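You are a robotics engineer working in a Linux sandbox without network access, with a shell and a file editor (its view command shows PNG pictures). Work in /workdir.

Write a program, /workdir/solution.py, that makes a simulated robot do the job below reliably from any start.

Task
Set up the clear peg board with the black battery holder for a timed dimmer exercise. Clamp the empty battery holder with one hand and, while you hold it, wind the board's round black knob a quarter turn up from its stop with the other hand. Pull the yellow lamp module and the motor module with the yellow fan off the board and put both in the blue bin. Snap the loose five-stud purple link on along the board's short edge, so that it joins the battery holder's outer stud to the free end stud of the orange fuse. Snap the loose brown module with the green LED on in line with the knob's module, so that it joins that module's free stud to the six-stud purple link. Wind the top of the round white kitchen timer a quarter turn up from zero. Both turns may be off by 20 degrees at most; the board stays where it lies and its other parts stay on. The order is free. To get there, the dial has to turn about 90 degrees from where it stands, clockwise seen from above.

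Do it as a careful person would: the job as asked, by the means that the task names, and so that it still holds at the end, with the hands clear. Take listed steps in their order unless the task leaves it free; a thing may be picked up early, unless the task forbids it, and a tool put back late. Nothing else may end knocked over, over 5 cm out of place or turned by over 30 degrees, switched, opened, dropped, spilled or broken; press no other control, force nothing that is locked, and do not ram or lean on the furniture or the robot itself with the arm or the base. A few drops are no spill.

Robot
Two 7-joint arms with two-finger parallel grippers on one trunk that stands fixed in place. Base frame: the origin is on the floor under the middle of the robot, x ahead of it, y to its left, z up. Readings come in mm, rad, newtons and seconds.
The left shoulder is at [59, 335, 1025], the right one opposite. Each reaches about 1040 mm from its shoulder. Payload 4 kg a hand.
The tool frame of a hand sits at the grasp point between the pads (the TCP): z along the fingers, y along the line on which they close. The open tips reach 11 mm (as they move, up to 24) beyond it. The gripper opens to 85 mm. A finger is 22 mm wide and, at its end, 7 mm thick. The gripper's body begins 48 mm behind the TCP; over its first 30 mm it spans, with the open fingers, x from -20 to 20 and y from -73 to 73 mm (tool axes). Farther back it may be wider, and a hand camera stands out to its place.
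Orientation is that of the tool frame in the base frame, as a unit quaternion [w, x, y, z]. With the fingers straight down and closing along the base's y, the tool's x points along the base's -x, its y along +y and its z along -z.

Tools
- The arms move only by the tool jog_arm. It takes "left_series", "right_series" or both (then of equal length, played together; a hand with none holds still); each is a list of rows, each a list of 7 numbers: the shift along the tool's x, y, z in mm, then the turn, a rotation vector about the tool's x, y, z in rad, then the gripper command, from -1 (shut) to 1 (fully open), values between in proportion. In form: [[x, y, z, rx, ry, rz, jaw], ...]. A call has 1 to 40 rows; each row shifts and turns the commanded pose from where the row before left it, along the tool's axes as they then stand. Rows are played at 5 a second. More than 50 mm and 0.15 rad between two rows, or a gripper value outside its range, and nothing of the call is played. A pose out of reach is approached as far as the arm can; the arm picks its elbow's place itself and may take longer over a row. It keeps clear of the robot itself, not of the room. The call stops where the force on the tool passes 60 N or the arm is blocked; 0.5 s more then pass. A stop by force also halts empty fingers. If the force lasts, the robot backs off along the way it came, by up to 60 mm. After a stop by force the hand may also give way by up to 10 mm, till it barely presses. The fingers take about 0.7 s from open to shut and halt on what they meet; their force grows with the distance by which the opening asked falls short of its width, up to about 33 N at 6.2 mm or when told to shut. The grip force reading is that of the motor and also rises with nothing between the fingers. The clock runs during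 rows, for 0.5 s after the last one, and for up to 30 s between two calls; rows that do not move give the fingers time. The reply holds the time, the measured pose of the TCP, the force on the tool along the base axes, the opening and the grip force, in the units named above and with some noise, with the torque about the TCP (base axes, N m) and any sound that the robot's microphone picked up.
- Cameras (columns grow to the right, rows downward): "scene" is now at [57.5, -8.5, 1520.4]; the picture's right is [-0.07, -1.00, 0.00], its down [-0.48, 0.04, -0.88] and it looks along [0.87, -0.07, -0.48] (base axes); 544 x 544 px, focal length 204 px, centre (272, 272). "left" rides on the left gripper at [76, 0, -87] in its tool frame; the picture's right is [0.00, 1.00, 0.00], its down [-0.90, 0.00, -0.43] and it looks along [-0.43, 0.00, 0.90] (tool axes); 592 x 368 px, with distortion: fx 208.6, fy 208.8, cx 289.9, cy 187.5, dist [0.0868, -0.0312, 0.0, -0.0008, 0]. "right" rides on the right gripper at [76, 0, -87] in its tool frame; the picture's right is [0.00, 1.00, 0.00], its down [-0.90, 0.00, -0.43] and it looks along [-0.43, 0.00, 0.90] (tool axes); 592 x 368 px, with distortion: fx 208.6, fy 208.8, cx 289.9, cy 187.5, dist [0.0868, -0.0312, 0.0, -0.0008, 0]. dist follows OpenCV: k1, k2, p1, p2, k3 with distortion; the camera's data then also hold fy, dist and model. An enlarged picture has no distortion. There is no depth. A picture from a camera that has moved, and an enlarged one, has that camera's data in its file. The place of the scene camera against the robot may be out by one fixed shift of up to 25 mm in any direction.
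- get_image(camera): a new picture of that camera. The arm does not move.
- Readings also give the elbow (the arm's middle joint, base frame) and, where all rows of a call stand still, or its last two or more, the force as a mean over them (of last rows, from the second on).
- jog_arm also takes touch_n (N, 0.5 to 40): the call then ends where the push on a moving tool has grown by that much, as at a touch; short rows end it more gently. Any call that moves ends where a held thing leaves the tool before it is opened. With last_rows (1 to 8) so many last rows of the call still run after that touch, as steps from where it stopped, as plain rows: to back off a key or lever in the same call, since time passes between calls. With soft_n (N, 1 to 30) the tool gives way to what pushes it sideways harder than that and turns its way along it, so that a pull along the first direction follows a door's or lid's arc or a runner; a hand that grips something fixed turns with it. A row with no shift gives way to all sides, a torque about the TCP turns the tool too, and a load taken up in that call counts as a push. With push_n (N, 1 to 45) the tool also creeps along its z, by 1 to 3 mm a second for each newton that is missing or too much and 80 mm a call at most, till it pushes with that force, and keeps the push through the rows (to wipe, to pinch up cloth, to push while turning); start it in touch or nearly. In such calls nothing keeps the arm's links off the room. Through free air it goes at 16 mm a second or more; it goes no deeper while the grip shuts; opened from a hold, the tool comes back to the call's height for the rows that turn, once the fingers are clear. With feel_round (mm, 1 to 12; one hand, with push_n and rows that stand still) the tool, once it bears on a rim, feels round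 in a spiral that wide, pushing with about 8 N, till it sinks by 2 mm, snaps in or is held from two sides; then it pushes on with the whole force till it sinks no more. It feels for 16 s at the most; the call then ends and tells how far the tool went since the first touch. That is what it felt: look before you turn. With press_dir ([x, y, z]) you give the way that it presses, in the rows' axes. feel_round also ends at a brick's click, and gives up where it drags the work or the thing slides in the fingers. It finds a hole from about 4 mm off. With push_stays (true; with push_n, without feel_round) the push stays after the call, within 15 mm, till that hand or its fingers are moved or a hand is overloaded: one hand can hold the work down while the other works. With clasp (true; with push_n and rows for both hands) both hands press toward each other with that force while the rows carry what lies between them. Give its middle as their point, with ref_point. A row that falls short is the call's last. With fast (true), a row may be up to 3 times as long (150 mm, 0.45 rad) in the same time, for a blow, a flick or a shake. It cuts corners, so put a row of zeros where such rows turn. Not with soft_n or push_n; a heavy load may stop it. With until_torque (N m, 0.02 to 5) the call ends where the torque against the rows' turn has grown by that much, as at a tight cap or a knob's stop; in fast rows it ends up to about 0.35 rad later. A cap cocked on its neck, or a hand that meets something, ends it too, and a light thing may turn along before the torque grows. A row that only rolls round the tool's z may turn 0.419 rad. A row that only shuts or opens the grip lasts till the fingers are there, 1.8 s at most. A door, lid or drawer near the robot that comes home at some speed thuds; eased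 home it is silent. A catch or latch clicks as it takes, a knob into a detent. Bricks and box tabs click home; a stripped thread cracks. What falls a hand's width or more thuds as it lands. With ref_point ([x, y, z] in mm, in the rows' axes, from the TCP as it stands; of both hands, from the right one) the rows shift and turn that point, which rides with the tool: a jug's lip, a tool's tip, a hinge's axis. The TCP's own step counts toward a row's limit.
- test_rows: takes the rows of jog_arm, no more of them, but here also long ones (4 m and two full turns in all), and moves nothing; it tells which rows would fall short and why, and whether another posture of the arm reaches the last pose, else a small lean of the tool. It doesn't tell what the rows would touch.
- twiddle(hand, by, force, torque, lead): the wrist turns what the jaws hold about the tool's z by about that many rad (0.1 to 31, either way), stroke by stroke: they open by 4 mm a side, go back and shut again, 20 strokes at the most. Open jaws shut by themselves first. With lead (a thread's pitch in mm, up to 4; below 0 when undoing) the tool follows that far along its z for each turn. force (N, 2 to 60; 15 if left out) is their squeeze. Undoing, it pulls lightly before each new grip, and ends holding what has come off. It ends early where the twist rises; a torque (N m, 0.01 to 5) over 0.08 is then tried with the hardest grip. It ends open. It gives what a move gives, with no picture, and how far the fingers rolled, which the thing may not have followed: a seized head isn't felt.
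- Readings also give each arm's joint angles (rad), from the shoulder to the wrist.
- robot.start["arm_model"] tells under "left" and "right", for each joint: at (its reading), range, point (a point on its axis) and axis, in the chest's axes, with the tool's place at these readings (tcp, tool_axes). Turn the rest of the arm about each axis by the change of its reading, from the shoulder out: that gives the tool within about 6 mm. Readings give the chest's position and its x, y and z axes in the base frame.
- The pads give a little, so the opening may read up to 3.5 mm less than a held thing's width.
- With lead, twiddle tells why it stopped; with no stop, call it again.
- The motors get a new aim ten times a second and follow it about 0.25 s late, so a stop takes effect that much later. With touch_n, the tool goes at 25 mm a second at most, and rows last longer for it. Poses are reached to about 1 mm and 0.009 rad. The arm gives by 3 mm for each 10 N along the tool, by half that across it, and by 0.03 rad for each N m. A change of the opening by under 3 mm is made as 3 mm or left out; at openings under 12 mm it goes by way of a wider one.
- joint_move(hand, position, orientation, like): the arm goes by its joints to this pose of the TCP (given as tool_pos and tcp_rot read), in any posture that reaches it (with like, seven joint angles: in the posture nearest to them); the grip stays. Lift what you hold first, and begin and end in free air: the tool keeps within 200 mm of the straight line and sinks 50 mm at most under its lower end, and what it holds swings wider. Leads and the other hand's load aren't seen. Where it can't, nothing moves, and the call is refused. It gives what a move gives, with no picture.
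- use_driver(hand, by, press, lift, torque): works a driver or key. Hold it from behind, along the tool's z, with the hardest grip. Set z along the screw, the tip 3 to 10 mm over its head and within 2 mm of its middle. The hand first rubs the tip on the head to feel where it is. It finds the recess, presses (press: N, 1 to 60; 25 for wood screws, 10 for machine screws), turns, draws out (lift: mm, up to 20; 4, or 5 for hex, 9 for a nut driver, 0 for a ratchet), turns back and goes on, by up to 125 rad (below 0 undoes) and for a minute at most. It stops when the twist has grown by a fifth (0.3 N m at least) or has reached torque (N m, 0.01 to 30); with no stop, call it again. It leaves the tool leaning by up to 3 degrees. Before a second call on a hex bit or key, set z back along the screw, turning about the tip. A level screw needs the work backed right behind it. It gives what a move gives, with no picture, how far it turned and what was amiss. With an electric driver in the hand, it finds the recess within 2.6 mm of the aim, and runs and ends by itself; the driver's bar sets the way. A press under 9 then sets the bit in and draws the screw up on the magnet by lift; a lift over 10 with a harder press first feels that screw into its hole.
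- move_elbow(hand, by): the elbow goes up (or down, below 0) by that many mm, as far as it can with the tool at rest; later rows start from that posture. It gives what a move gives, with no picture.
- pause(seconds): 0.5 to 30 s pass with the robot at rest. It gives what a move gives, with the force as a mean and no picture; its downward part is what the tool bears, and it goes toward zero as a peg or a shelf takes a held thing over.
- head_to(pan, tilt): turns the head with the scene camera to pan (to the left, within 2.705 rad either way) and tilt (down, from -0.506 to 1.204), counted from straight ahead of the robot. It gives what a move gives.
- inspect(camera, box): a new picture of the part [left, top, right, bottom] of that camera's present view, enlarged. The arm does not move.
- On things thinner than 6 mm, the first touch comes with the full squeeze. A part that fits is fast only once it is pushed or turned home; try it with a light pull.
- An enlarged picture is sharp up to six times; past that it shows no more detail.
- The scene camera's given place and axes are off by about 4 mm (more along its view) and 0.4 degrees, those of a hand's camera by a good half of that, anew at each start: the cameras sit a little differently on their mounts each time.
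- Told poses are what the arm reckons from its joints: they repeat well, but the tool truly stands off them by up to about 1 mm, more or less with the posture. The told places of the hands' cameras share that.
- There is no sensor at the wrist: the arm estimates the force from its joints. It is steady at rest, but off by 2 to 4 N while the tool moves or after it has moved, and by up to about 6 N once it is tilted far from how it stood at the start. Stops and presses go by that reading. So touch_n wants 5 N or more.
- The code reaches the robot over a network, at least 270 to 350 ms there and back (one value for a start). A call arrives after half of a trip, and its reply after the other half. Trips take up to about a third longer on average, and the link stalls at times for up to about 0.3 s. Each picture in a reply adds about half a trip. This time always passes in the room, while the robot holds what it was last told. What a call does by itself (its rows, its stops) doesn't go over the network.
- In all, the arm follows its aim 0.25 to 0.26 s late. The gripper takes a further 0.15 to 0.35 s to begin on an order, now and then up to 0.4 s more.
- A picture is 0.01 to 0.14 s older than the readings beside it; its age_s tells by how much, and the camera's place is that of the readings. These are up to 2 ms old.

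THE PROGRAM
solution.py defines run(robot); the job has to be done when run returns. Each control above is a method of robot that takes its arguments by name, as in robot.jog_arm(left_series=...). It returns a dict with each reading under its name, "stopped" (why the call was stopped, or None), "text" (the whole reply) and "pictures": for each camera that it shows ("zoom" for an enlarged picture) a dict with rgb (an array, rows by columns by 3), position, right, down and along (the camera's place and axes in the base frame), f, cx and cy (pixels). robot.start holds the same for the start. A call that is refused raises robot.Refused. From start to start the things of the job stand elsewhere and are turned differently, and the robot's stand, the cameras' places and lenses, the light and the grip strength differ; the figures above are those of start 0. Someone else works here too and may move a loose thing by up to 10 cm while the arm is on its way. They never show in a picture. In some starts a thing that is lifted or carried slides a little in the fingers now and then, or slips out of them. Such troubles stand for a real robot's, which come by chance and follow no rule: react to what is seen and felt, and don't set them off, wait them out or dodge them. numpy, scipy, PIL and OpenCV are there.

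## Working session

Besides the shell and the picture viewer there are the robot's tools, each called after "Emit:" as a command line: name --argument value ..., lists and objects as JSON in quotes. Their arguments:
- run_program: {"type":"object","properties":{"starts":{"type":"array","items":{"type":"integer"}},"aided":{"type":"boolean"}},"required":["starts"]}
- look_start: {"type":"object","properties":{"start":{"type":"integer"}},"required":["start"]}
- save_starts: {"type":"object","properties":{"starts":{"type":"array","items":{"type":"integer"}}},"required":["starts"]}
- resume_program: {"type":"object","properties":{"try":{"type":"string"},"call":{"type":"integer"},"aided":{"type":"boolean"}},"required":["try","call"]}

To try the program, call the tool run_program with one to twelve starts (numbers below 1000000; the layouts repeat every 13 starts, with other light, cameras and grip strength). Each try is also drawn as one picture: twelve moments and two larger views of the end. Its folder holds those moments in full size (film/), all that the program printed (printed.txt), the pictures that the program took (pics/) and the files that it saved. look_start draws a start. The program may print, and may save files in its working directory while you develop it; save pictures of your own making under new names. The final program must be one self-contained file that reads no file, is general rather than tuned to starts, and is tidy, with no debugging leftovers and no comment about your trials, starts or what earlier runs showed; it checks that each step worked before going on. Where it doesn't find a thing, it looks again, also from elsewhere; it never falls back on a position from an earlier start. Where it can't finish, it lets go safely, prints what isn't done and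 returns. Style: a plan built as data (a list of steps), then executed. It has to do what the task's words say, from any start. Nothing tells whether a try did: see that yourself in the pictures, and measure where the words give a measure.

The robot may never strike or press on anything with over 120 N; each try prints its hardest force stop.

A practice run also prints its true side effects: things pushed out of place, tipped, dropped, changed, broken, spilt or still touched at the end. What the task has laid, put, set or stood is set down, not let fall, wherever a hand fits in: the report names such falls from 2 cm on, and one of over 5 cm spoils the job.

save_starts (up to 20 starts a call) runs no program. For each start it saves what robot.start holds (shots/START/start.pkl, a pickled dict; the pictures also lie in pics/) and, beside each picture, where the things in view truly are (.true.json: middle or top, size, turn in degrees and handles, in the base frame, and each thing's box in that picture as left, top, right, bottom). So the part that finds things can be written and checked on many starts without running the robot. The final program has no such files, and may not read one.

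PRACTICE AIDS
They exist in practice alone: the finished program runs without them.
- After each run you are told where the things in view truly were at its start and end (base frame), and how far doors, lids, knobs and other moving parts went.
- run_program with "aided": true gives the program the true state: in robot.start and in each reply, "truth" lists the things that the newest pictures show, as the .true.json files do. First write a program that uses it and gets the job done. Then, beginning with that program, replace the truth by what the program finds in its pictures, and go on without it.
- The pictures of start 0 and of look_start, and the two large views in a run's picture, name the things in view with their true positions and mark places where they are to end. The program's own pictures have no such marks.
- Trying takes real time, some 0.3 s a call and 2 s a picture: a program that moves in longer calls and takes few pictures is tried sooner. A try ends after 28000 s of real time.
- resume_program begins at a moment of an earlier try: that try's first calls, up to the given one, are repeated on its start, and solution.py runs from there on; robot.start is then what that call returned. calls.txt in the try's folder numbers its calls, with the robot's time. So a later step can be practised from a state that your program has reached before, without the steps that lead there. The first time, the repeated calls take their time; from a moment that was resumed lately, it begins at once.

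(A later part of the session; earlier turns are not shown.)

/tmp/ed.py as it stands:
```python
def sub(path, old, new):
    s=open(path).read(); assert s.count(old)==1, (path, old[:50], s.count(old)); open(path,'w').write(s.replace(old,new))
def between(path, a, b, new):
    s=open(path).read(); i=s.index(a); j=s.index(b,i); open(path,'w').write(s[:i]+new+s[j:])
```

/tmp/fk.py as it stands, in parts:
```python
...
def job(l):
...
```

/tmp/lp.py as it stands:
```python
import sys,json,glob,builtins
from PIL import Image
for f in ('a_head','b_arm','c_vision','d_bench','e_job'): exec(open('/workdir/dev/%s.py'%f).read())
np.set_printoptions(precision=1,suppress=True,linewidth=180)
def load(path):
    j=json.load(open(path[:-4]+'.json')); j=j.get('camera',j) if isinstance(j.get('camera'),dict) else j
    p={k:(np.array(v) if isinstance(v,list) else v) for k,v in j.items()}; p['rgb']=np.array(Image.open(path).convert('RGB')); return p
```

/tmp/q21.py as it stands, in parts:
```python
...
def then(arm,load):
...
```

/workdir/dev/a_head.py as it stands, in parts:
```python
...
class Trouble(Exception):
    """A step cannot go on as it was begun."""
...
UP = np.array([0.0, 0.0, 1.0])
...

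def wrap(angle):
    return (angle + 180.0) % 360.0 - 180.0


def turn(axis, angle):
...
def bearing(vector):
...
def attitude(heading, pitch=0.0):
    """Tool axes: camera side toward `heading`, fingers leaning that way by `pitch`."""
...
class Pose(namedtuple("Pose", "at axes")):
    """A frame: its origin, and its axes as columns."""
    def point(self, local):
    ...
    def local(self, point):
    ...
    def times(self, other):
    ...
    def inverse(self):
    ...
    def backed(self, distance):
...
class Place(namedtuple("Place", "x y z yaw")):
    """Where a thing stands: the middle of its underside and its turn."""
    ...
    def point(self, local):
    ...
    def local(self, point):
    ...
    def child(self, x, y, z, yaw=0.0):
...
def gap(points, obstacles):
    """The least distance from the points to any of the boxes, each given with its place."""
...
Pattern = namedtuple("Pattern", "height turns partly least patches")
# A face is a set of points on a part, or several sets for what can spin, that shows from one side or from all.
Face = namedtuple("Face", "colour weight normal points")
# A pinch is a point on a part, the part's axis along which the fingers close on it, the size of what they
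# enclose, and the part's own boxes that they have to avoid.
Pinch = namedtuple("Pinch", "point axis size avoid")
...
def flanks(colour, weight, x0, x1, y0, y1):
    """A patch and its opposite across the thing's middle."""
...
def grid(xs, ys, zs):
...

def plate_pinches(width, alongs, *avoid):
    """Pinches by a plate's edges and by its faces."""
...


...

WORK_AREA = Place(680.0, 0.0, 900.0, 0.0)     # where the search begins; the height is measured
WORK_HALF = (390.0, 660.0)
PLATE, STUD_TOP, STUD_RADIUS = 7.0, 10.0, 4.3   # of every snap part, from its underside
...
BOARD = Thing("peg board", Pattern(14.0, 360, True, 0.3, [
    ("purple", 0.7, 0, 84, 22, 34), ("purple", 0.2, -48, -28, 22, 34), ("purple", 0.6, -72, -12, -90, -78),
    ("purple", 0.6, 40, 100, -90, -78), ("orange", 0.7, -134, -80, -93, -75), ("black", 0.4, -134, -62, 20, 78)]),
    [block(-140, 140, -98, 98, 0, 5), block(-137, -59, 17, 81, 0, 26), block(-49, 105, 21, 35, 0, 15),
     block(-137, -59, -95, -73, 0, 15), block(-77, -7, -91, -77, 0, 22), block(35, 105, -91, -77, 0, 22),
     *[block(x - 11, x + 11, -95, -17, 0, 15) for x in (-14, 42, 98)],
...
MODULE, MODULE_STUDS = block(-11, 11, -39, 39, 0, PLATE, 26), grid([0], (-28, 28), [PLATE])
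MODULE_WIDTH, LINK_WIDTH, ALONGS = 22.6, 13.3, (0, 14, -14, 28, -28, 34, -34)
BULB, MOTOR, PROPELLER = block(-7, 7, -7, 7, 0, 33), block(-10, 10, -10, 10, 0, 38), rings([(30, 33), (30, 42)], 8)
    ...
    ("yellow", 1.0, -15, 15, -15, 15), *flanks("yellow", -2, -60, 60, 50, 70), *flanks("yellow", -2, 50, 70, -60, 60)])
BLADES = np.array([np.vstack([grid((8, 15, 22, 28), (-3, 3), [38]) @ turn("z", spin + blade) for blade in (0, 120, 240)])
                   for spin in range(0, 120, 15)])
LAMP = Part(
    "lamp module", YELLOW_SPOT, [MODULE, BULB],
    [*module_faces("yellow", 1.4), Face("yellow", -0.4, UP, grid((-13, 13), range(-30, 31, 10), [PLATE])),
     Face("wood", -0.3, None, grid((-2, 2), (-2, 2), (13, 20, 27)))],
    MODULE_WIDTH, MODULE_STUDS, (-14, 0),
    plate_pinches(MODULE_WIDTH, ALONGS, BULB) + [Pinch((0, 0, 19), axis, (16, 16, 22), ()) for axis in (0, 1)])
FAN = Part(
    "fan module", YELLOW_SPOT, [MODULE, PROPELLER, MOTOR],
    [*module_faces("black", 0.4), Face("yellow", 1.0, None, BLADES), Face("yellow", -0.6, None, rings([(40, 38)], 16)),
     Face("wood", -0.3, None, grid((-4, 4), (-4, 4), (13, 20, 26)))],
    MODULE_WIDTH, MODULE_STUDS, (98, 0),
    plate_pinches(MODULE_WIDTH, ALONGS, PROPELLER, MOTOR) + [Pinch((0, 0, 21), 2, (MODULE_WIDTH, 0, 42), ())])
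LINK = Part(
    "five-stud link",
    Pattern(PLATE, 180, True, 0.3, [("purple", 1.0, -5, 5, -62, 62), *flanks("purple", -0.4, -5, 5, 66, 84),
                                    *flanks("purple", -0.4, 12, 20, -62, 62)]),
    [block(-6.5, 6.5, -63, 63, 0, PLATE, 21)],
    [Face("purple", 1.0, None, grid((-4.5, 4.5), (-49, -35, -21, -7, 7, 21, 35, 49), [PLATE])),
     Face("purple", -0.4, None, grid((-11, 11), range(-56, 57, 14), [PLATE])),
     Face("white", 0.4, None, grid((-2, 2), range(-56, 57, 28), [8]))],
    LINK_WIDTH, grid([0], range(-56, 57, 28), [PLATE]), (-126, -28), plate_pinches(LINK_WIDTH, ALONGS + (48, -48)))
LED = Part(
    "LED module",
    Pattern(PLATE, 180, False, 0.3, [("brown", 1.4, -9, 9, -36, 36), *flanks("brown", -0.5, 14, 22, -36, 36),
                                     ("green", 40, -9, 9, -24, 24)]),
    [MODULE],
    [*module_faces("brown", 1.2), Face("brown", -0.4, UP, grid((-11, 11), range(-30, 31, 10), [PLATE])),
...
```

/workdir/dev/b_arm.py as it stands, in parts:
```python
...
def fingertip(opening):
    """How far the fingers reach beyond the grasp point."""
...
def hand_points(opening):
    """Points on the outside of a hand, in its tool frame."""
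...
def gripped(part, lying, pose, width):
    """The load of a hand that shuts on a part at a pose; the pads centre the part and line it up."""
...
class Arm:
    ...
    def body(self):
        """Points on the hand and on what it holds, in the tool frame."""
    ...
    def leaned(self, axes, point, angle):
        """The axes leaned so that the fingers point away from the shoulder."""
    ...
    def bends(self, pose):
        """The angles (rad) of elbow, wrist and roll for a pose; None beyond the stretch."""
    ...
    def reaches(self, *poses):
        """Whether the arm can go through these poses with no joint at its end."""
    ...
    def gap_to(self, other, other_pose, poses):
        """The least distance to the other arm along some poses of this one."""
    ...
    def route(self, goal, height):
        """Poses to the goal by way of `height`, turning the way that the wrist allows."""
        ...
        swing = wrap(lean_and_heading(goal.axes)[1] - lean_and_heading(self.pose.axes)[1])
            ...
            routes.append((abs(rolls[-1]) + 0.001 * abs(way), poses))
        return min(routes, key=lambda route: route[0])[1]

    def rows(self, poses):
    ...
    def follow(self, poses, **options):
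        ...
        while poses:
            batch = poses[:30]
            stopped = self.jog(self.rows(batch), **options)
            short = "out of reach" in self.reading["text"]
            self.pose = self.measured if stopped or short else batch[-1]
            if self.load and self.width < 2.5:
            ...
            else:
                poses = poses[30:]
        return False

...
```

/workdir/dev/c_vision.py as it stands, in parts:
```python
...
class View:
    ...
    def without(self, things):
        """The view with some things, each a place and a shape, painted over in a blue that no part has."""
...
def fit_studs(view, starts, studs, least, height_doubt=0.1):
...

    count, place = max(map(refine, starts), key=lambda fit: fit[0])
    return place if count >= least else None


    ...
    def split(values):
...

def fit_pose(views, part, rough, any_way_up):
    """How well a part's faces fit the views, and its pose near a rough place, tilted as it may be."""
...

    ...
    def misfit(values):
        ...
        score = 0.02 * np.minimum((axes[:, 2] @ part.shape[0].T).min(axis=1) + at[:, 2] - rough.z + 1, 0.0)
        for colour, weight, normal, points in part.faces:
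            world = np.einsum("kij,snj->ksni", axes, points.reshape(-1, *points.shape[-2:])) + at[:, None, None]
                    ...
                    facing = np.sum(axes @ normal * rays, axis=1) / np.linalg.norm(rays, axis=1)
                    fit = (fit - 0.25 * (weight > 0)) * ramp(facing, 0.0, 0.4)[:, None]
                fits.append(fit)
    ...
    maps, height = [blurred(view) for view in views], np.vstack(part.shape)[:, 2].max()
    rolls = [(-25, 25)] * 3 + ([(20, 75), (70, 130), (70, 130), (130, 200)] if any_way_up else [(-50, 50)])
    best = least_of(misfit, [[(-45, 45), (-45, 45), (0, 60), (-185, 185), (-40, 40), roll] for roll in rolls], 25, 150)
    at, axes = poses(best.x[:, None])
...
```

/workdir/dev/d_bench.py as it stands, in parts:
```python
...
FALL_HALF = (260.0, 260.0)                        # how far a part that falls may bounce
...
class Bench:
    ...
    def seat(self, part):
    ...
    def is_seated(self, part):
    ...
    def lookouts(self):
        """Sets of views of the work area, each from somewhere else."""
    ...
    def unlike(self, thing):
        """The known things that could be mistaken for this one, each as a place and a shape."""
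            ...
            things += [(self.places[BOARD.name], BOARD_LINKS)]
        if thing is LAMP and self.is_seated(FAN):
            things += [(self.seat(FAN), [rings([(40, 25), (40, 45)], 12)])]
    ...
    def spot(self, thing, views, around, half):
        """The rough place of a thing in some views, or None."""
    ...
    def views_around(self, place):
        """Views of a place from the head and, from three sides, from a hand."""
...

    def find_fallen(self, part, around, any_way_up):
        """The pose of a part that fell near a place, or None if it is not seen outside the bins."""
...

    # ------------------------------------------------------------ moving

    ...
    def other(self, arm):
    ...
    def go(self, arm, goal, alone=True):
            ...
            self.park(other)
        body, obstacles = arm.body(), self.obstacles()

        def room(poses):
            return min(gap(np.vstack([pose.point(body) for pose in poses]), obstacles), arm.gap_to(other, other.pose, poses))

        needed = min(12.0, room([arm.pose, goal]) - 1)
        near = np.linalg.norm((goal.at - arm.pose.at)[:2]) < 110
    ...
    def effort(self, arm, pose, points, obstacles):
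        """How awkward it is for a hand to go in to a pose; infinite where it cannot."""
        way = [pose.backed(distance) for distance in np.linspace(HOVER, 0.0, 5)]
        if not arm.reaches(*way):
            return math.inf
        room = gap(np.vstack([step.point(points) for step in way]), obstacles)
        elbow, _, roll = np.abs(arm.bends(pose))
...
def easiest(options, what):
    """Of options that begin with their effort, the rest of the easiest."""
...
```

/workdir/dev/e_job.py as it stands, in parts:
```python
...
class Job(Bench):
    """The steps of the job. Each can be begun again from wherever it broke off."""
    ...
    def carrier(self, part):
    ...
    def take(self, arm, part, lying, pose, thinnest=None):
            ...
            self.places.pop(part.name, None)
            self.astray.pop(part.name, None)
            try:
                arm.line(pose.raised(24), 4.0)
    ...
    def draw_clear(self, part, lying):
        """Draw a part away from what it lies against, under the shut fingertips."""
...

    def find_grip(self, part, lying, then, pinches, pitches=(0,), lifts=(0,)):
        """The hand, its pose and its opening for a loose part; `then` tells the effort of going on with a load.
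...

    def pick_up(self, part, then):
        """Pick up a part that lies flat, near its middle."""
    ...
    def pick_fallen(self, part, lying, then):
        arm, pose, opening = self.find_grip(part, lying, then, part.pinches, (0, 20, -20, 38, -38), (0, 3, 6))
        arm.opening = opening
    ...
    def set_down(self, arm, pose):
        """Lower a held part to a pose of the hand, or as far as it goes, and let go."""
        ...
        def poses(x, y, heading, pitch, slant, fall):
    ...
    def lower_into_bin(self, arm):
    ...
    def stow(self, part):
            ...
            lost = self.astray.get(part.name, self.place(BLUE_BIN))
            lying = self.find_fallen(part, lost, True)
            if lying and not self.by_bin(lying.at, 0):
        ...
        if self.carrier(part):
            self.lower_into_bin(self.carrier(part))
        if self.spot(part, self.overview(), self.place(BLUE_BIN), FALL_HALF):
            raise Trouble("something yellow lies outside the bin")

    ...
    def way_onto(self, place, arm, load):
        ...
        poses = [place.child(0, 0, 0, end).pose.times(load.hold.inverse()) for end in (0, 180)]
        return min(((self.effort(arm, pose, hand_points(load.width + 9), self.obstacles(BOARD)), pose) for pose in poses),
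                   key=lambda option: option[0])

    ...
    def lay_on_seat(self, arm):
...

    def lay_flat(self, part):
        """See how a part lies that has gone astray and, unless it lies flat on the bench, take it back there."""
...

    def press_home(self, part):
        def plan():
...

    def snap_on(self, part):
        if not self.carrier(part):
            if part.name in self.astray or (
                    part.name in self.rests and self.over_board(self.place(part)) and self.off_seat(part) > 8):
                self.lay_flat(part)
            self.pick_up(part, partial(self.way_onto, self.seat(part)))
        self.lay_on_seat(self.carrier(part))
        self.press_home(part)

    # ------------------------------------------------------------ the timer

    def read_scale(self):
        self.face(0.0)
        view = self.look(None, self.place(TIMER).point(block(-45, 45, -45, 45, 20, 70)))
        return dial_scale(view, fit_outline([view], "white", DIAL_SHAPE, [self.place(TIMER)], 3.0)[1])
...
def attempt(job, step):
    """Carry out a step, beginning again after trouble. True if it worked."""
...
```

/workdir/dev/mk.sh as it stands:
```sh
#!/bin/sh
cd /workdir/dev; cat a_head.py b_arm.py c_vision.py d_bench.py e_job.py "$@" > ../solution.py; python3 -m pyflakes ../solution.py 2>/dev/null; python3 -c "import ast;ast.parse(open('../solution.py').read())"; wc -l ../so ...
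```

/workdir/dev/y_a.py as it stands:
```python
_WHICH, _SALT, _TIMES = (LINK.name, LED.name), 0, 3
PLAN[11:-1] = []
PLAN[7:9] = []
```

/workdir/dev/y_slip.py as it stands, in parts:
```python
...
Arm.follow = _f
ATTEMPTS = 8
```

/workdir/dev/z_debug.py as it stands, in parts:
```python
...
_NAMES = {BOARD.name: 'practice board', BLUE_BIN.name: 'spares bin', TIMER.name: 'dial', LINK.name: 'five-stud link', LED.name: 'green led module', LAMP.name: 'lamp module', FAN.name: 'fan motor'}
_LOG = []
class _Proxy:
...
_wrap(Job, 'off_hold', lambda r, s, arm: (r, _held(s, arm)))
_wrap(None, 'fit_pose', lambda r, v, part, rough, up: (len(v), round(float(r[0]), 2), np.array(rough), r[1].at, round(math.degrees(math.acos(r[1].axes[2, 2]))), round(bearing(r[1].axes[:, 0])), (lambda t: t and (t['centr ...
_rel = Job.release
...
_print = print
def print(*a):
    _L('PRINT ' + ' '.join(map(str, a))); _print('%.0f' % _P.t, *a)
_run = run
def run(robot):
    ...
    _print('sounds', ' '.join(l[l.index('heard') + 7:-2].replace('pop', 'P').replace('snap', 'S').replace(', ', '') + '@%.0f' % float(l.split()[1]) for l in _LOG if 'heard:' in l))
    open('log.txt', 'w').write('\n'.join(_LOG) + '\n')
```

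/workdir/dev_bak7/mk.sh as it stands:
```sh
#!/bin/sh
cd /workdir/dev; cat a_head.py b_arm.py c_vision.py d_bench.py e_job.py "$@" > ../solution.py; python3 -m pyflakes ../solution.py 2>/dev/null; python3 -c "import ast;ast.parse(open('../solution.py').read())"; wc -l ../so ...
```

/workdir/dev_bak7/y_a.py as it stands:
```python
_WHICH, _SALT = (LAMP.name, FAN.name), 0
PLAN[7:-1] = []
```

View /tmp/o.png

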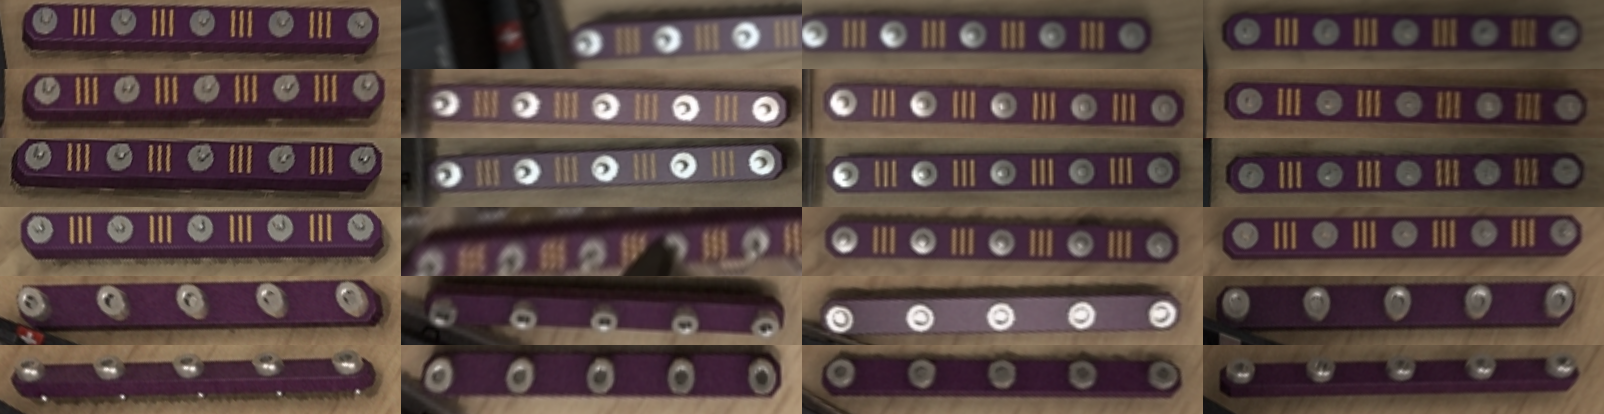

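```bash
cd /workdir/dev && cat > /tmp/e3.py <<'EOF'
exec(open('/tmp/ed.py').read())
H,B,C,D,E=['/workdir/dev/%s.py'%f for f in ('a_head','b_arm','c_vision','d_bench','e_job')]
sub(H,'''# A face is a set of points on a part, or several sets for what can spin, that shows from one side or from all.
Face = namedtuple("Face", "colour weight normal points")''','''# A face is a set of points on a part, or several sets for what can spin, that shows from one side or from all.
# Its colour counts as far as it fits better than by `chance`.
Face = namedtuple("Face", "colour weight normal points chance", defaults=[0.0])''')
between(H,'def plate_pinches','WORK_AREA = ','''def plate_pinches(width, end, *avoid):
    """Pinches by a plate's edges and by its faces, from its middle out to `end`."""
    return [Pinch((0, along, STUD_TOP / 2), axis, (width, 0, STUD_TOP), avoid)
            for axis, last in ((0, end), (2, end + 7)) for along in (0, 14, -14, last, -last)]


def module_faces(colour, weight):
    """The pale plate of a module with its coloured top."""
    along = range(-30, 31, 10)
    return [Face(colour, weight, UP, grid((-6.5, 6.5), (-33, -27, -20, -14, 14, 20, 27, 33), [PLATE]), 0.25),
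            Face("white", 0.3, UP, grid([0], (-30, -26, 26, 30), [9]), 0.25),
            Face("white", 0.5, -UP, grid((-8, 0, 8), (-34, -20, -7, 7, 20, 34), [2.5]), 0.25),
            Face("white", -0.3, -UP, grid((-15, 15), along, [2.5])),
            *[Face("white", 0.4, [side, 0, 0], grid([11 * side], along, [5]), 0.25) for side in (1, -1)]]


''')
sub(H,'MODULE_WIDTH, LINK_WIDTH, ALONGS = 22.6, 13.3, (0, 14, -14, 28, -28, 34, -34)','MODULE_WIDTH, LINK_WIDTH = 22.6, 13.3')
s=open(H).read().replace('LINK_WIDTH, ALONGS + (48, -48)','LINK_WIDTH, 50').replace('MODULE_WIDTH, ALONGS','MODULE_WIDTH, 27'); open(H,'w').write(s)
sub(H,'BLADES = np.array','''PALE_UNDERSIDE = Pattern(8.0, 180, True, 0.5, [
    ("white", 1.0, -8, 8, -35, 35), *flanks("white", -0.6, 15, 23, -35, 35), *flanks("white", -0.6, -8, 8, 44, 52)])
STRIPES = (-43, -41, -15, -13, 13, 15, 41, 43)    # along a link's top
BLADES = np.array''')
sub(H,'''    [Face("purple", 1.0, None, grid((-4.5, 4.5), (-49, -35, -21, -7, 7, 21, 35, 49), [PLATE])),
     Face("purple", -0.4, None, grid((-11, 11), range(-56, 57, 14), [PLATE])),
     Face("white", 0.4, None, grid((-2, 2), range(-56, 57, 28), [8]))],''','''    [Face("purple", 1.0, None, grid((-4.5, 4.5), (-49, -35, -21, -7, 7, 21, 35, 49), [5.5])),
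     Face("purple", -0.4, None, grid((-11, 11), range(-56, 57, 14), [5.5])),
     *[Face("purple", -0.5 * side, side * UP, grid((-2, 2), STRIPES, [5 + 2 * side]), 0.65) for side in (1, -1)],
     *[Face("white", 0.4, side * UP, grid((-2, 2), range(-56, 57, 28), [5 + 3.5 * side])) for side in (1, -1)]],''')
sub(C,'for colour, weight, normal, points in part.faces:','for colour, weight, normal, points, chance in part.faces:')
sub(C,'(fit - 0.25 * (weight > 0)) * ramp','(fit - chance) * ramp')
sub(C,'def fit_pose(views, part, rough, any_way_up):','def fit_pose(views, part, rough):')
sub(C,'''    rolls = [(-25, 25)] * 3 + ([(20, 75), (70, 130), (70, 130), (130, 200)] if any_way_up else [(-50, 50)])
''','''    rolls = [(-25, 25)] * 3 + [(20, 75)] + [(70, 130), (130, 200)] * 2
''')
sub(B,'''            batch = poses[:30]
''','''            batch = poses[:30]
            while len(self.rows(batch)) > 40:
                batch.pop()
''')
sub(B,'poses = poses[30:]','poses = poses[len(batch):]')
sub(D,'''        if thing is LAMP and self.is_seated(FAN):''','''        if thing.pattern is PALE_UNDERSIDE:
            things += [(self.place(BOARD), BOARD.shape[1:])]
        if thing.name == LAMP.name and self.is_seated(FAN):''')
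between(D,'    def find_fallen(self','    # ------------------------------------------------------------ moving','''    def find_fallen(self, part, around):
        """The pose of a part that fell near a place, or None if it is not seen outside the bins."""
        guises = [part] if part is LINK else [part, part._replace(pattern=PALE_UNDERSIDE)]
        for views in self.lookouts():
            for guise in guises:
                rough = self.spot(guise, views, around._replace(z=self.area.z), FALL_HALF)
                if rough:
                    close = [view.without(self.unlike(guise)) for view in self.views_around(rough)]
                    score, pose = fit_pose(close, part, rough)
                    if score > 0.42:
                        return pose
        return None

''')
sub(D,'''        body, obstacles = arm.body(), self.obstacles()

        def room(poses):
            return min(gap(np.vstack([pose.point(body) for pose in poses]), obstacles), arm.gap_to(other, other.pose, poses))
''','''        body, obstacles = arm.body(), self.obstacles()

        def room(poses):
            points = np.vstack([pose.point(body) for pose in poses])
            return min(gap(points, obstacles), points[:, 2].min() - arm.level, arm.gap_to(other, other.pose, poses))
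''')
sub(D,'''        if not arm.reaches(*way):
            return math.inf
''','''        reserve = 0.12 * (fingertip(0) - points[:, 2]) - 1.5      # over the bench, the more the farther back
        if not arm.reaches(*way) or np.any(pose.point(points)[:, 2] < arm.level + reserve):
            return math.inf
''')
sub(E,'            self.astray.pop(part.name, None)\n','')
sub(E,'self.find_fallen(part, lost, True)','self.find_fallen(part, lost)')
sub(E,'''            self.lower_into_bin(self.carrier(part))
''','''            self.lower_into_bin(self.carrier(part))
            self.astray.pop(part.name, None)
''')
sub(E,'(0, 20, -20, 38, -38), (0, 3, 6)','(0, 20, -20, 38, -38, 52), (0, 3, 6)')
between(E,'    def lay_flat(self','    def press_home','''    def way_to_lay(self, arm, load):
        """The effort of laying a held part back on the bench, and the hand's pose for it.

        A part that is held wrong side up is stood on one end, leaning so that it tips onto its underside.
        """
        plate, points, obstacles = load.part.shape[0], hand_points(load.width + 9), self.obstacles()
        options = []
        for yaw, tilt in itertools.product(range(0, 360, 30), (0, 40, -40, 50, -50, 60, -60, 70, -70)):
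            flat = self.rests[load.part.name].child(0, 0, 0, yaw).pose
            foot = np.array([0.0, -np.sign(tilt) * plate[:, 1].max(), 0.0])
            pose = flat.times(Pose(foot - turn("x", tilt) @ foot, turn("x", tilt))).times(load.hold.inverse())
            crowding = max(0.0, 40 - gap(flat.point(plate), obstacles))
            options.append((self.effort(arm, pose, points, obstacles) + abs(tilt) + 3 * crowding, pose))
        return min(options, key=lambda option: option[0])

    def lay_flat(self, part):
        """Bring a part that has gone astray to lie free on the bench, top side up."""
        for _ in range(5):
            if not self.carrier(part):
                lying = self.find_fallen(part, self.astray[part.name])
                if not lying:
                    raise Trouble("the %s is nowhere to be seen" % part.name)
                place = Place(*lying.at[:2], self.area.z, bearing(lying.axes[:, 0]))
                if lying.axes[2, 2] > 0.9 and gap(place.point(part.shape[0]), self.obstacles()) > 3:
                    self.places[part.name] = place
                    del self.astray[part.name]
                    return
                self.rests.setdefault(part.name, place)
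                self.pick_fallen(part, lying, self.way_to_lay)
            arm = self.carrier(part)
            self.set_down(arm, *easiest([self.way_to_lay(arm, arm.load)], "bench"))
            self.astray[part.name] = self.places.pop(part.name)
        raise Trouble("the %s does not come to lie top side up" % part.name)

''')
between(E,'    def snap_on(self','    # ------------------------------------------------------------ the timer','''    def snap_on(self, part):
        try:
            if part.name in self.astray:
                self.lay_flat(part)
            if not self.carrier(part):
                self.pick_up(part, partial(self.way_onto, self.seat(part)))
            self.lay_on_seat(self.carrier(part))
            self.press_home(part)
        except Trouble:
            if part.name in self.places:
                self.astray.setdefault(part.name, self.places[part.name])
            raise

''')
Z='/workdir/dev/z_debug.py'
sub(Z,'lambda r, v, part, rough, up: (len(v),','lambda r, v, part, rough: _FITS.append(dict(part=part.name, rough=tuple(rough), views=[(dict(w.picture, rgb=np.clip(w.rgb, 0, 255).astype(np.uint8)), w.mount) for w in v], truth=_P.T.get(_NAMES[part.name]))) or (len(v),')
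sub(Z,'_LOG = []','_LOG, _FITS = [], []')
sub(Z,"    open('log.txt', 'w')","    if _FITS: import pickle; pickle.dump(_FITS, open('fits.pkl', 'wb'))\n    open('log.txt', 'w')")
sub(Z,"_print('%.0f' % _P.t, *a)","_print('%.0f' % _P.t, str(a[0]).split(': ', 1)[-1][:70] if ': ' in a[0] and not a[0].startswith('Not') else a[0])")
EOF
python3 /tmp/e3.py
cat > /tmp/q25.py <<'EOF'
exec(open('/tmp/fk.py').read())
def P(at,tilt,b): 
    ax=turn('z',b)@turn('y',tilt); return Pose(np.array(at,float)-ax@[0,0,5],ax)
for l,part,lying,rest in [(2015,LINK,P([642,237,905],166,-110),(670,280,0)),(2013,LINK,P([567,258,907],90,47),(571,280,0)),(2015,LED,P([555,-105,908],175,0),(539,-150,0)),(2018,LED,P([504,-105,908],175,60),(504,-200,0)),(2018,LINK,P([604,205,905],160,80),(634,230,0))]:
    Job.draw_clear=lambda *a: print("DRAW"); j=job(l); j.seated=[]; t=time.time(); j.rests[part.name]=Place(rest[0],rest[1],899.5,rest[2])
    try:
        arm,pose,op=j.find_grip(part,lying,j.way_to_lay,part.pinches,(0,20,-20,38,-38,52),(0,3,6))
        load=gripped(part,lying,pose,op-12); e,p2=j.way_to_lay(arm,load)
        print(l,part.name,arm.name,lying.local(pose.point([0,0,23])),'z',pose.axes[:,2].round(2).tolist(),round(op),'| %.0f'%e,p2.at,p2.axes[:,2].round(2).tolist(),'camup %.2f'%p2.axes[2,0],'tilt %.0f'%np.degrees(np.arccos(p2.times(load.hold).axes[2,2])),np.array(arm.bends(p2)),'%.1fs'%(time.time()-t))
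    except Trouble as e: print(l,e,'%.1fs'%(time.time()-t))
EOF
python3 /tmp/q25.py
```

```text
2015 five-stud link left [ -0.7 -14.4   2.3] z [0.58, -0.21, -0.79] 27 | 71 [686.6 280.  980.1] [0.95, 0.0, -0.31] camup -0.95 tilt 70 [2.2 1.  0.3] 2.3s
2013 five-stud link left [ 0.2 -0.3  5. ] z [-0.25, 0.23, -0.94] 22 | 91 [532.8 277.4 963.6] [0.32, 0.9, -0.3] camup 0.81 tilt 60 [ 1.7  1.7 -2.1] 2.9s
2015 no hand can get at the LED module 4.8s
2018 no hand can get at the LED module 5.6s
2018 five-stud link right [-0.9  0.4  2.4] z [0.61, -0.11, -0.79] 28 | 67 [634.  240.2 958.6] [-0.0, 0.99, -0.14] camup 0.99 tilt 60 [ 1.1  1.  -2.3] 3.4s
```

```bash
cd /workdir/dev && cat > /tmp/e4.py <<'EOF'
exec(open('/tmp/ed.py').read())
H,B,C,D,E=['/workdir/dev/%s.py'%f for f in ('a_head','b_arm','c_vision','d_bench','e_job')]
between(E,'    def find_grip(self','    def pick_up(self','''    def grips(self, part, lying, pinches, pitches, lifts):
        """The ways to grip a loose part: the effort, the hand, its load and its opening."""
        for arm, (point, axis, size, avoid) in itertools.product(self.arms, pinches):
            if abs(lying.axes[2, axis]) > 0.72:
                continue
            heading = bearing(lying.axes[:, axis])
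            width, _, depth = np.abs(turn("z", heading).T @ lying.axes) @ size
            points = np.vstack([hand_points(width + 12), hand_points(width)])
            obstacles = self.obstacles() + [(lying, box) for box in avoid]
            tip = lying.point(point) - UP * 0.3 * depth
            tip[2] = max(tip[2], arm.level + 2)
            for end, pitch in itertools.product((90, -90), pitches):
                options = []
                for lean, lift in itertools.product((0, 4, 8, 12), lifts):
                    axes = arm.leaned(attitude(heading + end, pitch), tip, lean)
                    pose = Pose(tip + UP * (lift + 0.15 * (lean + abs(pitch))), axes).backed(fingertip(width))
                    options.append((self.effort(arm, pose, points, obstacles) + 2 * lean + 10 * lift, pose))
                effort, pose = min(options, key=first)
                if effort < math.inf:
                    effort += 0.3 * abs(pitch) + abs(point[1]) + point[2]
                    yield effort, arm, gripped(part, lying, pose, size[axis]), width + 12

    def find_grip(self, part, lying, then, pinches, pitches=(0,), lifts=(0,)):
        """The hand, its pose and its opening for a loose part; `then` tells the effort of going on with a load.

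        Where there is none, the part is drawn clear for the next attempt.
        """
        least, best = math.inf, None
        for effort, arm, load, opening in sorted(self.grips(part, lying, pinches, pitches, lifts), key=first):
            if effort < least:
                effort += then(arm, load)[0]
            if effort < least:
                least, best = effort, (arm, load.taken, opening)
        if not best:
            self.draw_clear(part, lying)
            raise Trouble("no hand can get at the %s" % part.name)
        return best

''')
s=open(E).read().replace('key=lambda option: option[0]','key=first'); open(E,'w').write(s)
s=open(D).read().replace('key=lambda option: option[0]','key=first'); open(D,'w').write(s)
s=open(B).read().replace('key=lambda route: route[0]','key=first'); open(B,'w').write(s)
s=open(C).read().replace('key=lambda fit: fit[0]','key=first'); open(C,'w').write(s)
sub(H,'''def wrap(angle):''','''def first(option):
    return option[0]


def wrap(angle):''')
sub(E,'''        return min(((self.effort(arm, pose, hand_points(load.width + 9), self.obstacles(BOARD)), pose) for pose in poses),
                   key=first)''','''        points = hand_points(load.width + 9)
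        return min(((self.effort(arm, pose, points, self.obstacles(BOARD)), pose) for pose in poses), key=first)''')
EOF
python3 /tmp/e4.py; python3 /tmp/q25.py; sed -i 's/38,-38)/38,-38,52)/' /tmp/q20.py; python3 /tmp/q20.py
```

```text
2015 five-stud link left [ -0.7 -14.4   2.3] z [0.58, -0.21, -0.79] 27 | 71 [686.6 280.  980.1] [0.95, 0.0, -0.31] camup -0.95 tilt 70 [2.2 1.  0.3] 3.3s
2013 five-stud link left [0.2 0.3 5. ] z [0.25, -0.23, -0.94] 22 | 55 [549.9 301.4 957.2] [-0.22, -0.94, -0.26] camup 0.72 tilt 50 [1.2 1.8 1.6] 4.8s
2015 LED module right [-0.2 -0.3  2.5] z [0.0, 0.62, -0.79] 35 | 77 [ 536.  -144.8  944.4] [-0.48, 0.82, -0.31] camup 0.95 tilt 70 [ 1.1  1.8 -2.3] 11.2s
2018 LED module left [-0.2  0.3  2.5] z [0.53, -0.31, -0.79] 35 | 76 [ 501.  -205.2  944.4] [-0.48, -0.82, -0.31] camup 0.95 tilt 70 [1.  1.4 2.1] 12.2s
2018 five-stud link right [-0.9  0.4  2.4] z [0.61, -0.11, -0.79] 28 | 67 [634.  240.2 958.6] [-0.0, 0.99, -0.14] camup 0.99 tilt 60 [ 1.1  1.  -2.3] 9.0s
2002 lamp module left [ 1.1  0.  15. ] 28.0 29.397907446004737 6.5s
2002 fan module left [ 2.3 -1.1 20.2] 59.06962046590306 75.51726515682397 8.5s
2007 fan module left [ 3.4 -1.  20.3] 58.41819512345784 17.14274232045047 6.6s
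2009 fan module left [-2.  34.4  5.4] 26.48028021981942 13.863604264588847 5.5s
2010 fan module left [ 8.   0.5 18.9] 58.418195123457835 139.8183616852504 5.4s
2010 lamp module right [  3.5 -34.2   5.9] 27.170392103312462 15.215914585271637 8.1s
```

```bash
cd /workdir/dev && sed -i 's/^ATTEMPTS = 8/ATTEMPTS = 7/' y_slip.py && ./mk.sh y_slip.py y_a.py z_debug.py; cat > /tmp/sh.sh <<'EOF'
#!/bin/bash
cd /workdir/runs; for d in $1_start${2:-*}; do echo "## $d"; grep -E "${3:-INJECT|FIT_POSE|PRINT|RELEASE|OFF_SEAT}" $d/log.txt | sed 's/array//g; s/snap on the [a-zA-Z -]*://; s/put the [a-zA-Z -]*://; s/  */ /g; s/five-stud //; s/ module//g; s/\.0\b//g' | grep -v "slipped out" | cut -c1-150 | awk '!s[substr($0,11,40)]++' | head -${4:-30}; done
EOF
chmod +x /tmp/sh.sh
```

```text
1872 ../solution.py
```

Emit:
run_program --starts '[2013,2015,2016]' --aided true

```text
start 2013: the program ran to its end; ended at 703 s after 325 calls; force stops 0; side effects: none; picture: runs/062_start2013/film.png
truly, at the start (base frame, mm): battery holder middle [590.0, 168.0, 915.0], turned -90.0 degrees; dimmer knob middle [485.0, 28.0, 924.0], turned to 0.0 degrees (shut 0.0, open 270.0); lamp module middle [541.0, 84.0, 928.0], turned -90.0 degrees; spares bin middle [766.0, 292.0, 962.0], turned 6.0 degrees; fan motor middle [541.0, -28.0, 929.0], turned -90.0 degrees; practice board middle [541.0, 70.0, 904.0], turned -90.0 degrees; dial middle [764.0, -139.0, 948.0], turned to 0.0 degrees (shut 0.0, open 355.0); green led module middle [441.0, -150.0, 906.0], turned 0.0 degrees; medium link middle [457.0, 112.0, 917.0], turned -90.0 degrees; fuse module middle [457.0, 168.0, 910.0], turned -90.0 degrees; fan key middle [485.0, -28.0, 920.0], slid to -0.0 (shut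 0.0, open 3.0); fan middle [541.0, -28.0, 950.0], turned to -0.0 degrees (shut 0.0, open 360.0); medium link middle [457.0, 0.0, 917.0], turned -90.0 degrees; lamp switch module middle [485.0, 84.0, 910.0], turned -90.0 degrees; push key module middle [485.0, -28.0, 911.0], turned -90.0 degrees; battery middle [497.0, -278.0, 911.0], turned 0.0 degrees
truly, at the end (base frame, mm): battery holder middle [591.0, 167.0, 915.0], turned -90.0 degrees; dimmer knob middle [487.0, 27.0, 924.0], turned to 0.0 degrees (shut 0.0, open 270.0); lamp module middle [781.0, 289.0, 920.0], turned -82.0 degrees; spares bin middle [766.0, 292.0, 962.0], turned 6.0 degrees; fan motor middle [789.0, 238.0, 921.0], turned 84.0 degrees; practice board middle [543.0, 69.0, 904.0], turned -90.0 degrees; dial middle [764.0, -139.0, 948.0], turned to 0.0 degrees (shut 0.0, open 355.0); battery middle [491.0, -392.0, 911.0], turned -4.0 degrees; battery middle [507.0, -354.0, 911.0], turned 2.0 degrees; battery tray middle [499.0, -335.0, 910.0], turned 0.0 degrees; magnifying glass middle [448.0, 680.0, 909.0], turned -80.0 degrees; battery middle [506.0, -316.0, 911.0], turned 2.0 degrees; microfibre cloth middle [504.0, -616.0, 903.0], its own corners [[333.0, -452.0, 903.0], [342.0, -776.0, 904.0], [665.0, -773.0, 903.0], [656.0, -450.0, 905.0]], 100% lying open; battery middle [497.0, -278.0, 911.0], turned 0.0 degrees; fuse module middle [459.0, 167.0, 910.0], turned -90.0 degrees; five-stud link middle [515.0, 195.0, 917.0], turned 90.0 degrees
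truly, parts that move: dimmer knob turns from 0 (shut) to 270 (open) degrees: 0 at the start, 0 to 0 on the way, 0 at the end; dial turns from 0 (shut) to 355 (open) degrees: 0 at the start, 0 to 0 on the way, 0 at the end; fan key slides from 0 (shut) to 3 (open) mm: -0 at the start, -0 to -0 on the way, -0 at the end; fan turns from 0 (shut) to 360 (open) degrees: -0 at the start, -20.6 to -0 on the way, -20.6 at the end; lamp switch slides from 0 (shut) to 6 (open) mm: 0 at the start, 0 to 0 on the way, 0 at the end; back bay spring slides from 0 (shut) to 3 (open) mm: -0 at the start, -0 to -0 on the way, -0 at the end; front bay spring slides from 0 (shut) to 3 (open) mm: -0 at the start, -0 to -0 on the way, -0 at the end; left side bench drawer slides from 0 (shut) to 415 (open) mm: 0 at the start, 0 to 0 on the way, 0 at the end
245 the five-stud link slipped out of the fingers
289 the five-stud link slipped out of the fingers
336 the five-stud link slipped out of the fingers
505 the LED module slipped out of the fingers
562 the LED module slipped out of the fingers
615 the LED module slipped out of the fingers
702 All steps are done.
sounds P@132 P@190 S@482 S@696

start 2015: the program ran to its end; ended at 793 s after 351 calls; force stops 0; side effects: lamp module was let fall 2 cm into its place; picture: runs/062_start2015/film.png
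truly, at the start (base frame, mm): battery holder middle [688.0, 168.0, 915.0], turned -90.0 degrees; dimmer knob middle [583.0, 28.0, 924.0], turned to 0.0 degrees (shut 0.0, open 270.0); lamp module middle [639.0, 84.0, 928.0], turned -90.0 degrees; spares bin middle [911.0, 25.0, 962.0], turned -141.0 degrees; fan motor middle [639.0, -28.0, 929.0], turned -90.0 degrees; practice board middle [639.0, 70.0, 904.0], turned -90.0 degrees; dial middle [775.0, -258.0, 948.0], turned to 0.0 degrees (shut 0.0, open 355.0); green led module middle [539.0, -150.0, 906.0], turned 0.0 degrees; medium link middle [555.0, 0.0, 917.0], turned -90.0 degrees; fan key middle [583.0, -28.0, 920.0], slid to -0.0 (shut 0.0, open 3.0); push key module middle [583.0, -28.0, 911.0], turned -90.0 degrees; fan middle [639.0, -28.0, 950.0], turned to -0.0 degrees (shut 0.0, open 360.0); magnifying glass middle [548.0, 680.0, 909.0], turned -80.0 degrees; dimmer module middle [583.0, 28.0, 911.0], turned -90.0 degrees; battery middle [595.0, -278.0, 911.0], turned 0.0 degrees; medium link middle [555.0, 112.0, 917.0], turned -90.0 degrees
truly, at the end (base frame, mm): battery holder middle [690.0, 169.0, 915.0], turned -90.0 degrees; dimmer knob middle [585.0, 30.0, 924.0], turned to 0.0 degrees (shut 0.0, open 270.0); lamp module middle [901.0, 82.0, 920.0], turned 80.0 degrees; spares bin middle [911.0, 25.0, 962.0], turned -141.0 degrees; fan motor middle [914.0, 50.0, 939.0], turned 69.0 degrees; practice board middle [641.0, 71.0, 904.0], turned -90.0 degrees; dial middle [775.0, -258.0, 948.0], turned to 0.0 degrees (shut 0.0, open 355.0); battery middle [589.0, -392.0, 911.0], turned -4.0 degrees; magnifying glass middle [548.0, 680.0, 909.0], turned -80.0 degrees; battery middle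 [605.0, -354.0, 911.0], turned 2.0 degrees; battery tray middle [597.0, -335.0, 910.0], turned 0.0 degrees; battery middle [604.0, -316.0, 911.0], turned 2.0 degrees; microfibre cloth middle [604.0, -616.0, 903.0], its own corners [[433.0, -452.0, 903.0], [442.0, -776.0, 904.0], [765.0, -773.0, 903.0], [756.0, -450.0, 905.0]], 100% lying open; battery middle [595.0, -278.0, 911.0], turned 0.0 degrees
truly, parts that move: dimmer knob turns from 0 (shut) to 270 (open) degrees: 0 at the start, 0 to 0 on the way, 0 at the end; dial turns from 0 (shut) to 355 (open) degrees: 0 at the start, 0 to 0 on the way, 0 at the end; fan key slides from 0 (shut) to 3 (open) mm: -0 at the start, -0 to -0 on the way, -0 at the end; fan turns from 0 (shut) to 360 (open) degrees: -0 at the start, -0 to 1.1 on the way, 1.1 at the end; lamp switch slides from 0 (shut) to 6 (open) mm: 0 at the start, 0 to 0 on the way, 0 at the end; front bay spring slides from 0 (shut) to 3 (open) mm: -0 at the start, -0 to -0 on the way, -0 at the end; back bay spring slides from 0 (shut) to 3 (open) mm: -0 at the start, -0 to -0 on the way, -0 at the end; left side bench drawer slides from 0 (shut) to 415 (open) mm: 0 at the start, 0 to 0 on the way, 0 at the end
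252 the five-stud link slipped out of the fingers
298 the five-stud link slipped out of the fingers
359 the five-stud link slipped out of the fingers
543 the LED module slipped out of the fingers
590 the LED module slipped out of the fingers
636 the LED module slipped out of the fingers
793 All steps are done.
sounds P@133 P@197 S@520 S@786

start 2016: the program ran to its end; ended at 2472 s after 1052 calls; force stops 1, the hardest at 60 N; side effects: green led tipped; picture: runs/062_start2016/film.png
truly, at the start (base frame, mm): battery holder middle [669.0, 200.0, 915.0], turned -90.0 degrees; dimmer knob middle [564.0, 60.0, 924.0], turned to 0.0 degrees (shut 0.0, open 270.0); lamp module middle [620.0, 116.0, 928.0], turned -90.0 degrees; spares bin middle [907.0, 59.0, 962.0], turned -150.0 degrees; fan motor middle [620.0, 4.0, 929.0], turned -90.0 degrees; practice board middle [620.0, 102.0, 904.0], turned -90.0 degrees; dial middle [748.0, -242.0, 948.0], turned to 0.0 degrees (shut 0.0, open 355.0); green led module middle [520.0, -118.0, 906.0], turned 0.0 degrees; medium link middle [536.0, 32.0, 917.0], turned -90.0 degrees; magnifying glass middle [498.0, 580.0, 909.0], turned -80.0 degrees; fan key middle [564.0, 4.0, 920.0], slid to -0.0 (shut 0.0, open 3.0); push key module middle [564.0, 4.0, 911.0], turned -90.0 degrees; fan middle [620.0, 4.0, 950.0], turned to -0.0 degrees (shut 0.0, open 360.0); battery middle [576.0, -246.0, 911.0], turned 0.0 degrees; dimmer module middle [564.0, 60.0, 911.0], turned -90.0 degrees; battery middle [585.0, -284.0, 911.0], turned 2.0 degrees
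truly, at the end (base frame, mm): battery holder middle [669.0, 201.0, 915.0], turned -90.0 degrees; dimmer knob middle [564.0, 62.0, 924.0], turned to 0.0 degrees (shut 0.0, open 270.0); lamp module middle [908.0, 117.0, 920.0], turned 75.0 degrees; spares bin middle [907.0, 59.0, 962.0], turned -150.0 degrees; fan motor middle [897.0, 91.0, 935.0], turned 67.0 degrees; practice board middle [620.0, 104.0, 904.0], turned -90.0 degrees; dial middle [748.0, -242.0, 948.0], turned to 0.0 degrees (shut 0.0, open 355.0); magnifying glass middle [498.0, 580.0, 909.0], turned -80.0 degrees; battery middle [570.0, -360.0, 911.0], turned -4.0 degrees; battery middle [586.0, -322.0, 911.0], turned 2.0 degrees; battery tray middle [578.0, -303.0, 910.0], turned 0.0 degrees; battery middle [585.0, -284.0, 911.0], turned 2.0 degrees; battery middle [576.0, -246.0, 911.0], turned 0.0 degrees; microfibre cloth middle [554.0, -716.0, 903.0], its own corners [[383.0, -552.0, 903.0], [392.0, -876.0, 904.0], [715.0, -873.0, 903.0], [706.0, -550.0, 905.0]], 100% lying open; fuse module middle [536.0, 202.0, 910.0], turned -90.0 degrees
truly, parts that move: dimmer knob turns from 0 (shut) to 270 (open) degrees: 0 at the start, 0 to 0 on the way, 0 at the end; dial turns from 0 (shut) to 355 (open) degrees: 0 at the start, 0 to 0 on the way, 0 at the end; fan key slides from 0 (shut) to 3 (open) mm: -0 at the start, -0 to -0 on the way, -0 at the end; fan turns from 0 (shut) to 360 (open) degrees: -0 at the start, -0.1 to 42.6 on the way, 42.6 at the end; lamp switch slides from 0 (shut) to 6 (open) mm: 0 at the start, 0 to 0 on the way, 0 at the end; back bay spring slides from 0 (shut) to 3 (open) mm: -0 at the start, -0 to -0 on the way, -0 at the end; front bay spring slides from 0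 (shut) to 3 (open) mm: -0 at the start, -0 to -0 on the way, -0 at the end; left side bench drawer slides from 0 (shut) to 415 (open) mm: 0 at the start, 0 to 0 on the way, 0 at the end
253 the five-stud link slipped out of the fingers
266 the left arm stopped: stopped in row 16 (left hand): the force on the 
311 the five-stud link slipped out of the fingers
357 the five-stud link slipped out of the fingers
506 the LED module slipped out of the fingers
839 the LED module is nowhere to be seen
1173 the LED module is nowhere to be seen
1511 the LED module is nowhere to be seen
1848 the LED module is nowhere to be seen
2141 the LED module is nowhere to be seen
2460 the LED module is nowhere to be seen
2472 Not done: snap on the LED module
sounds P@134 P@198 S@482
```

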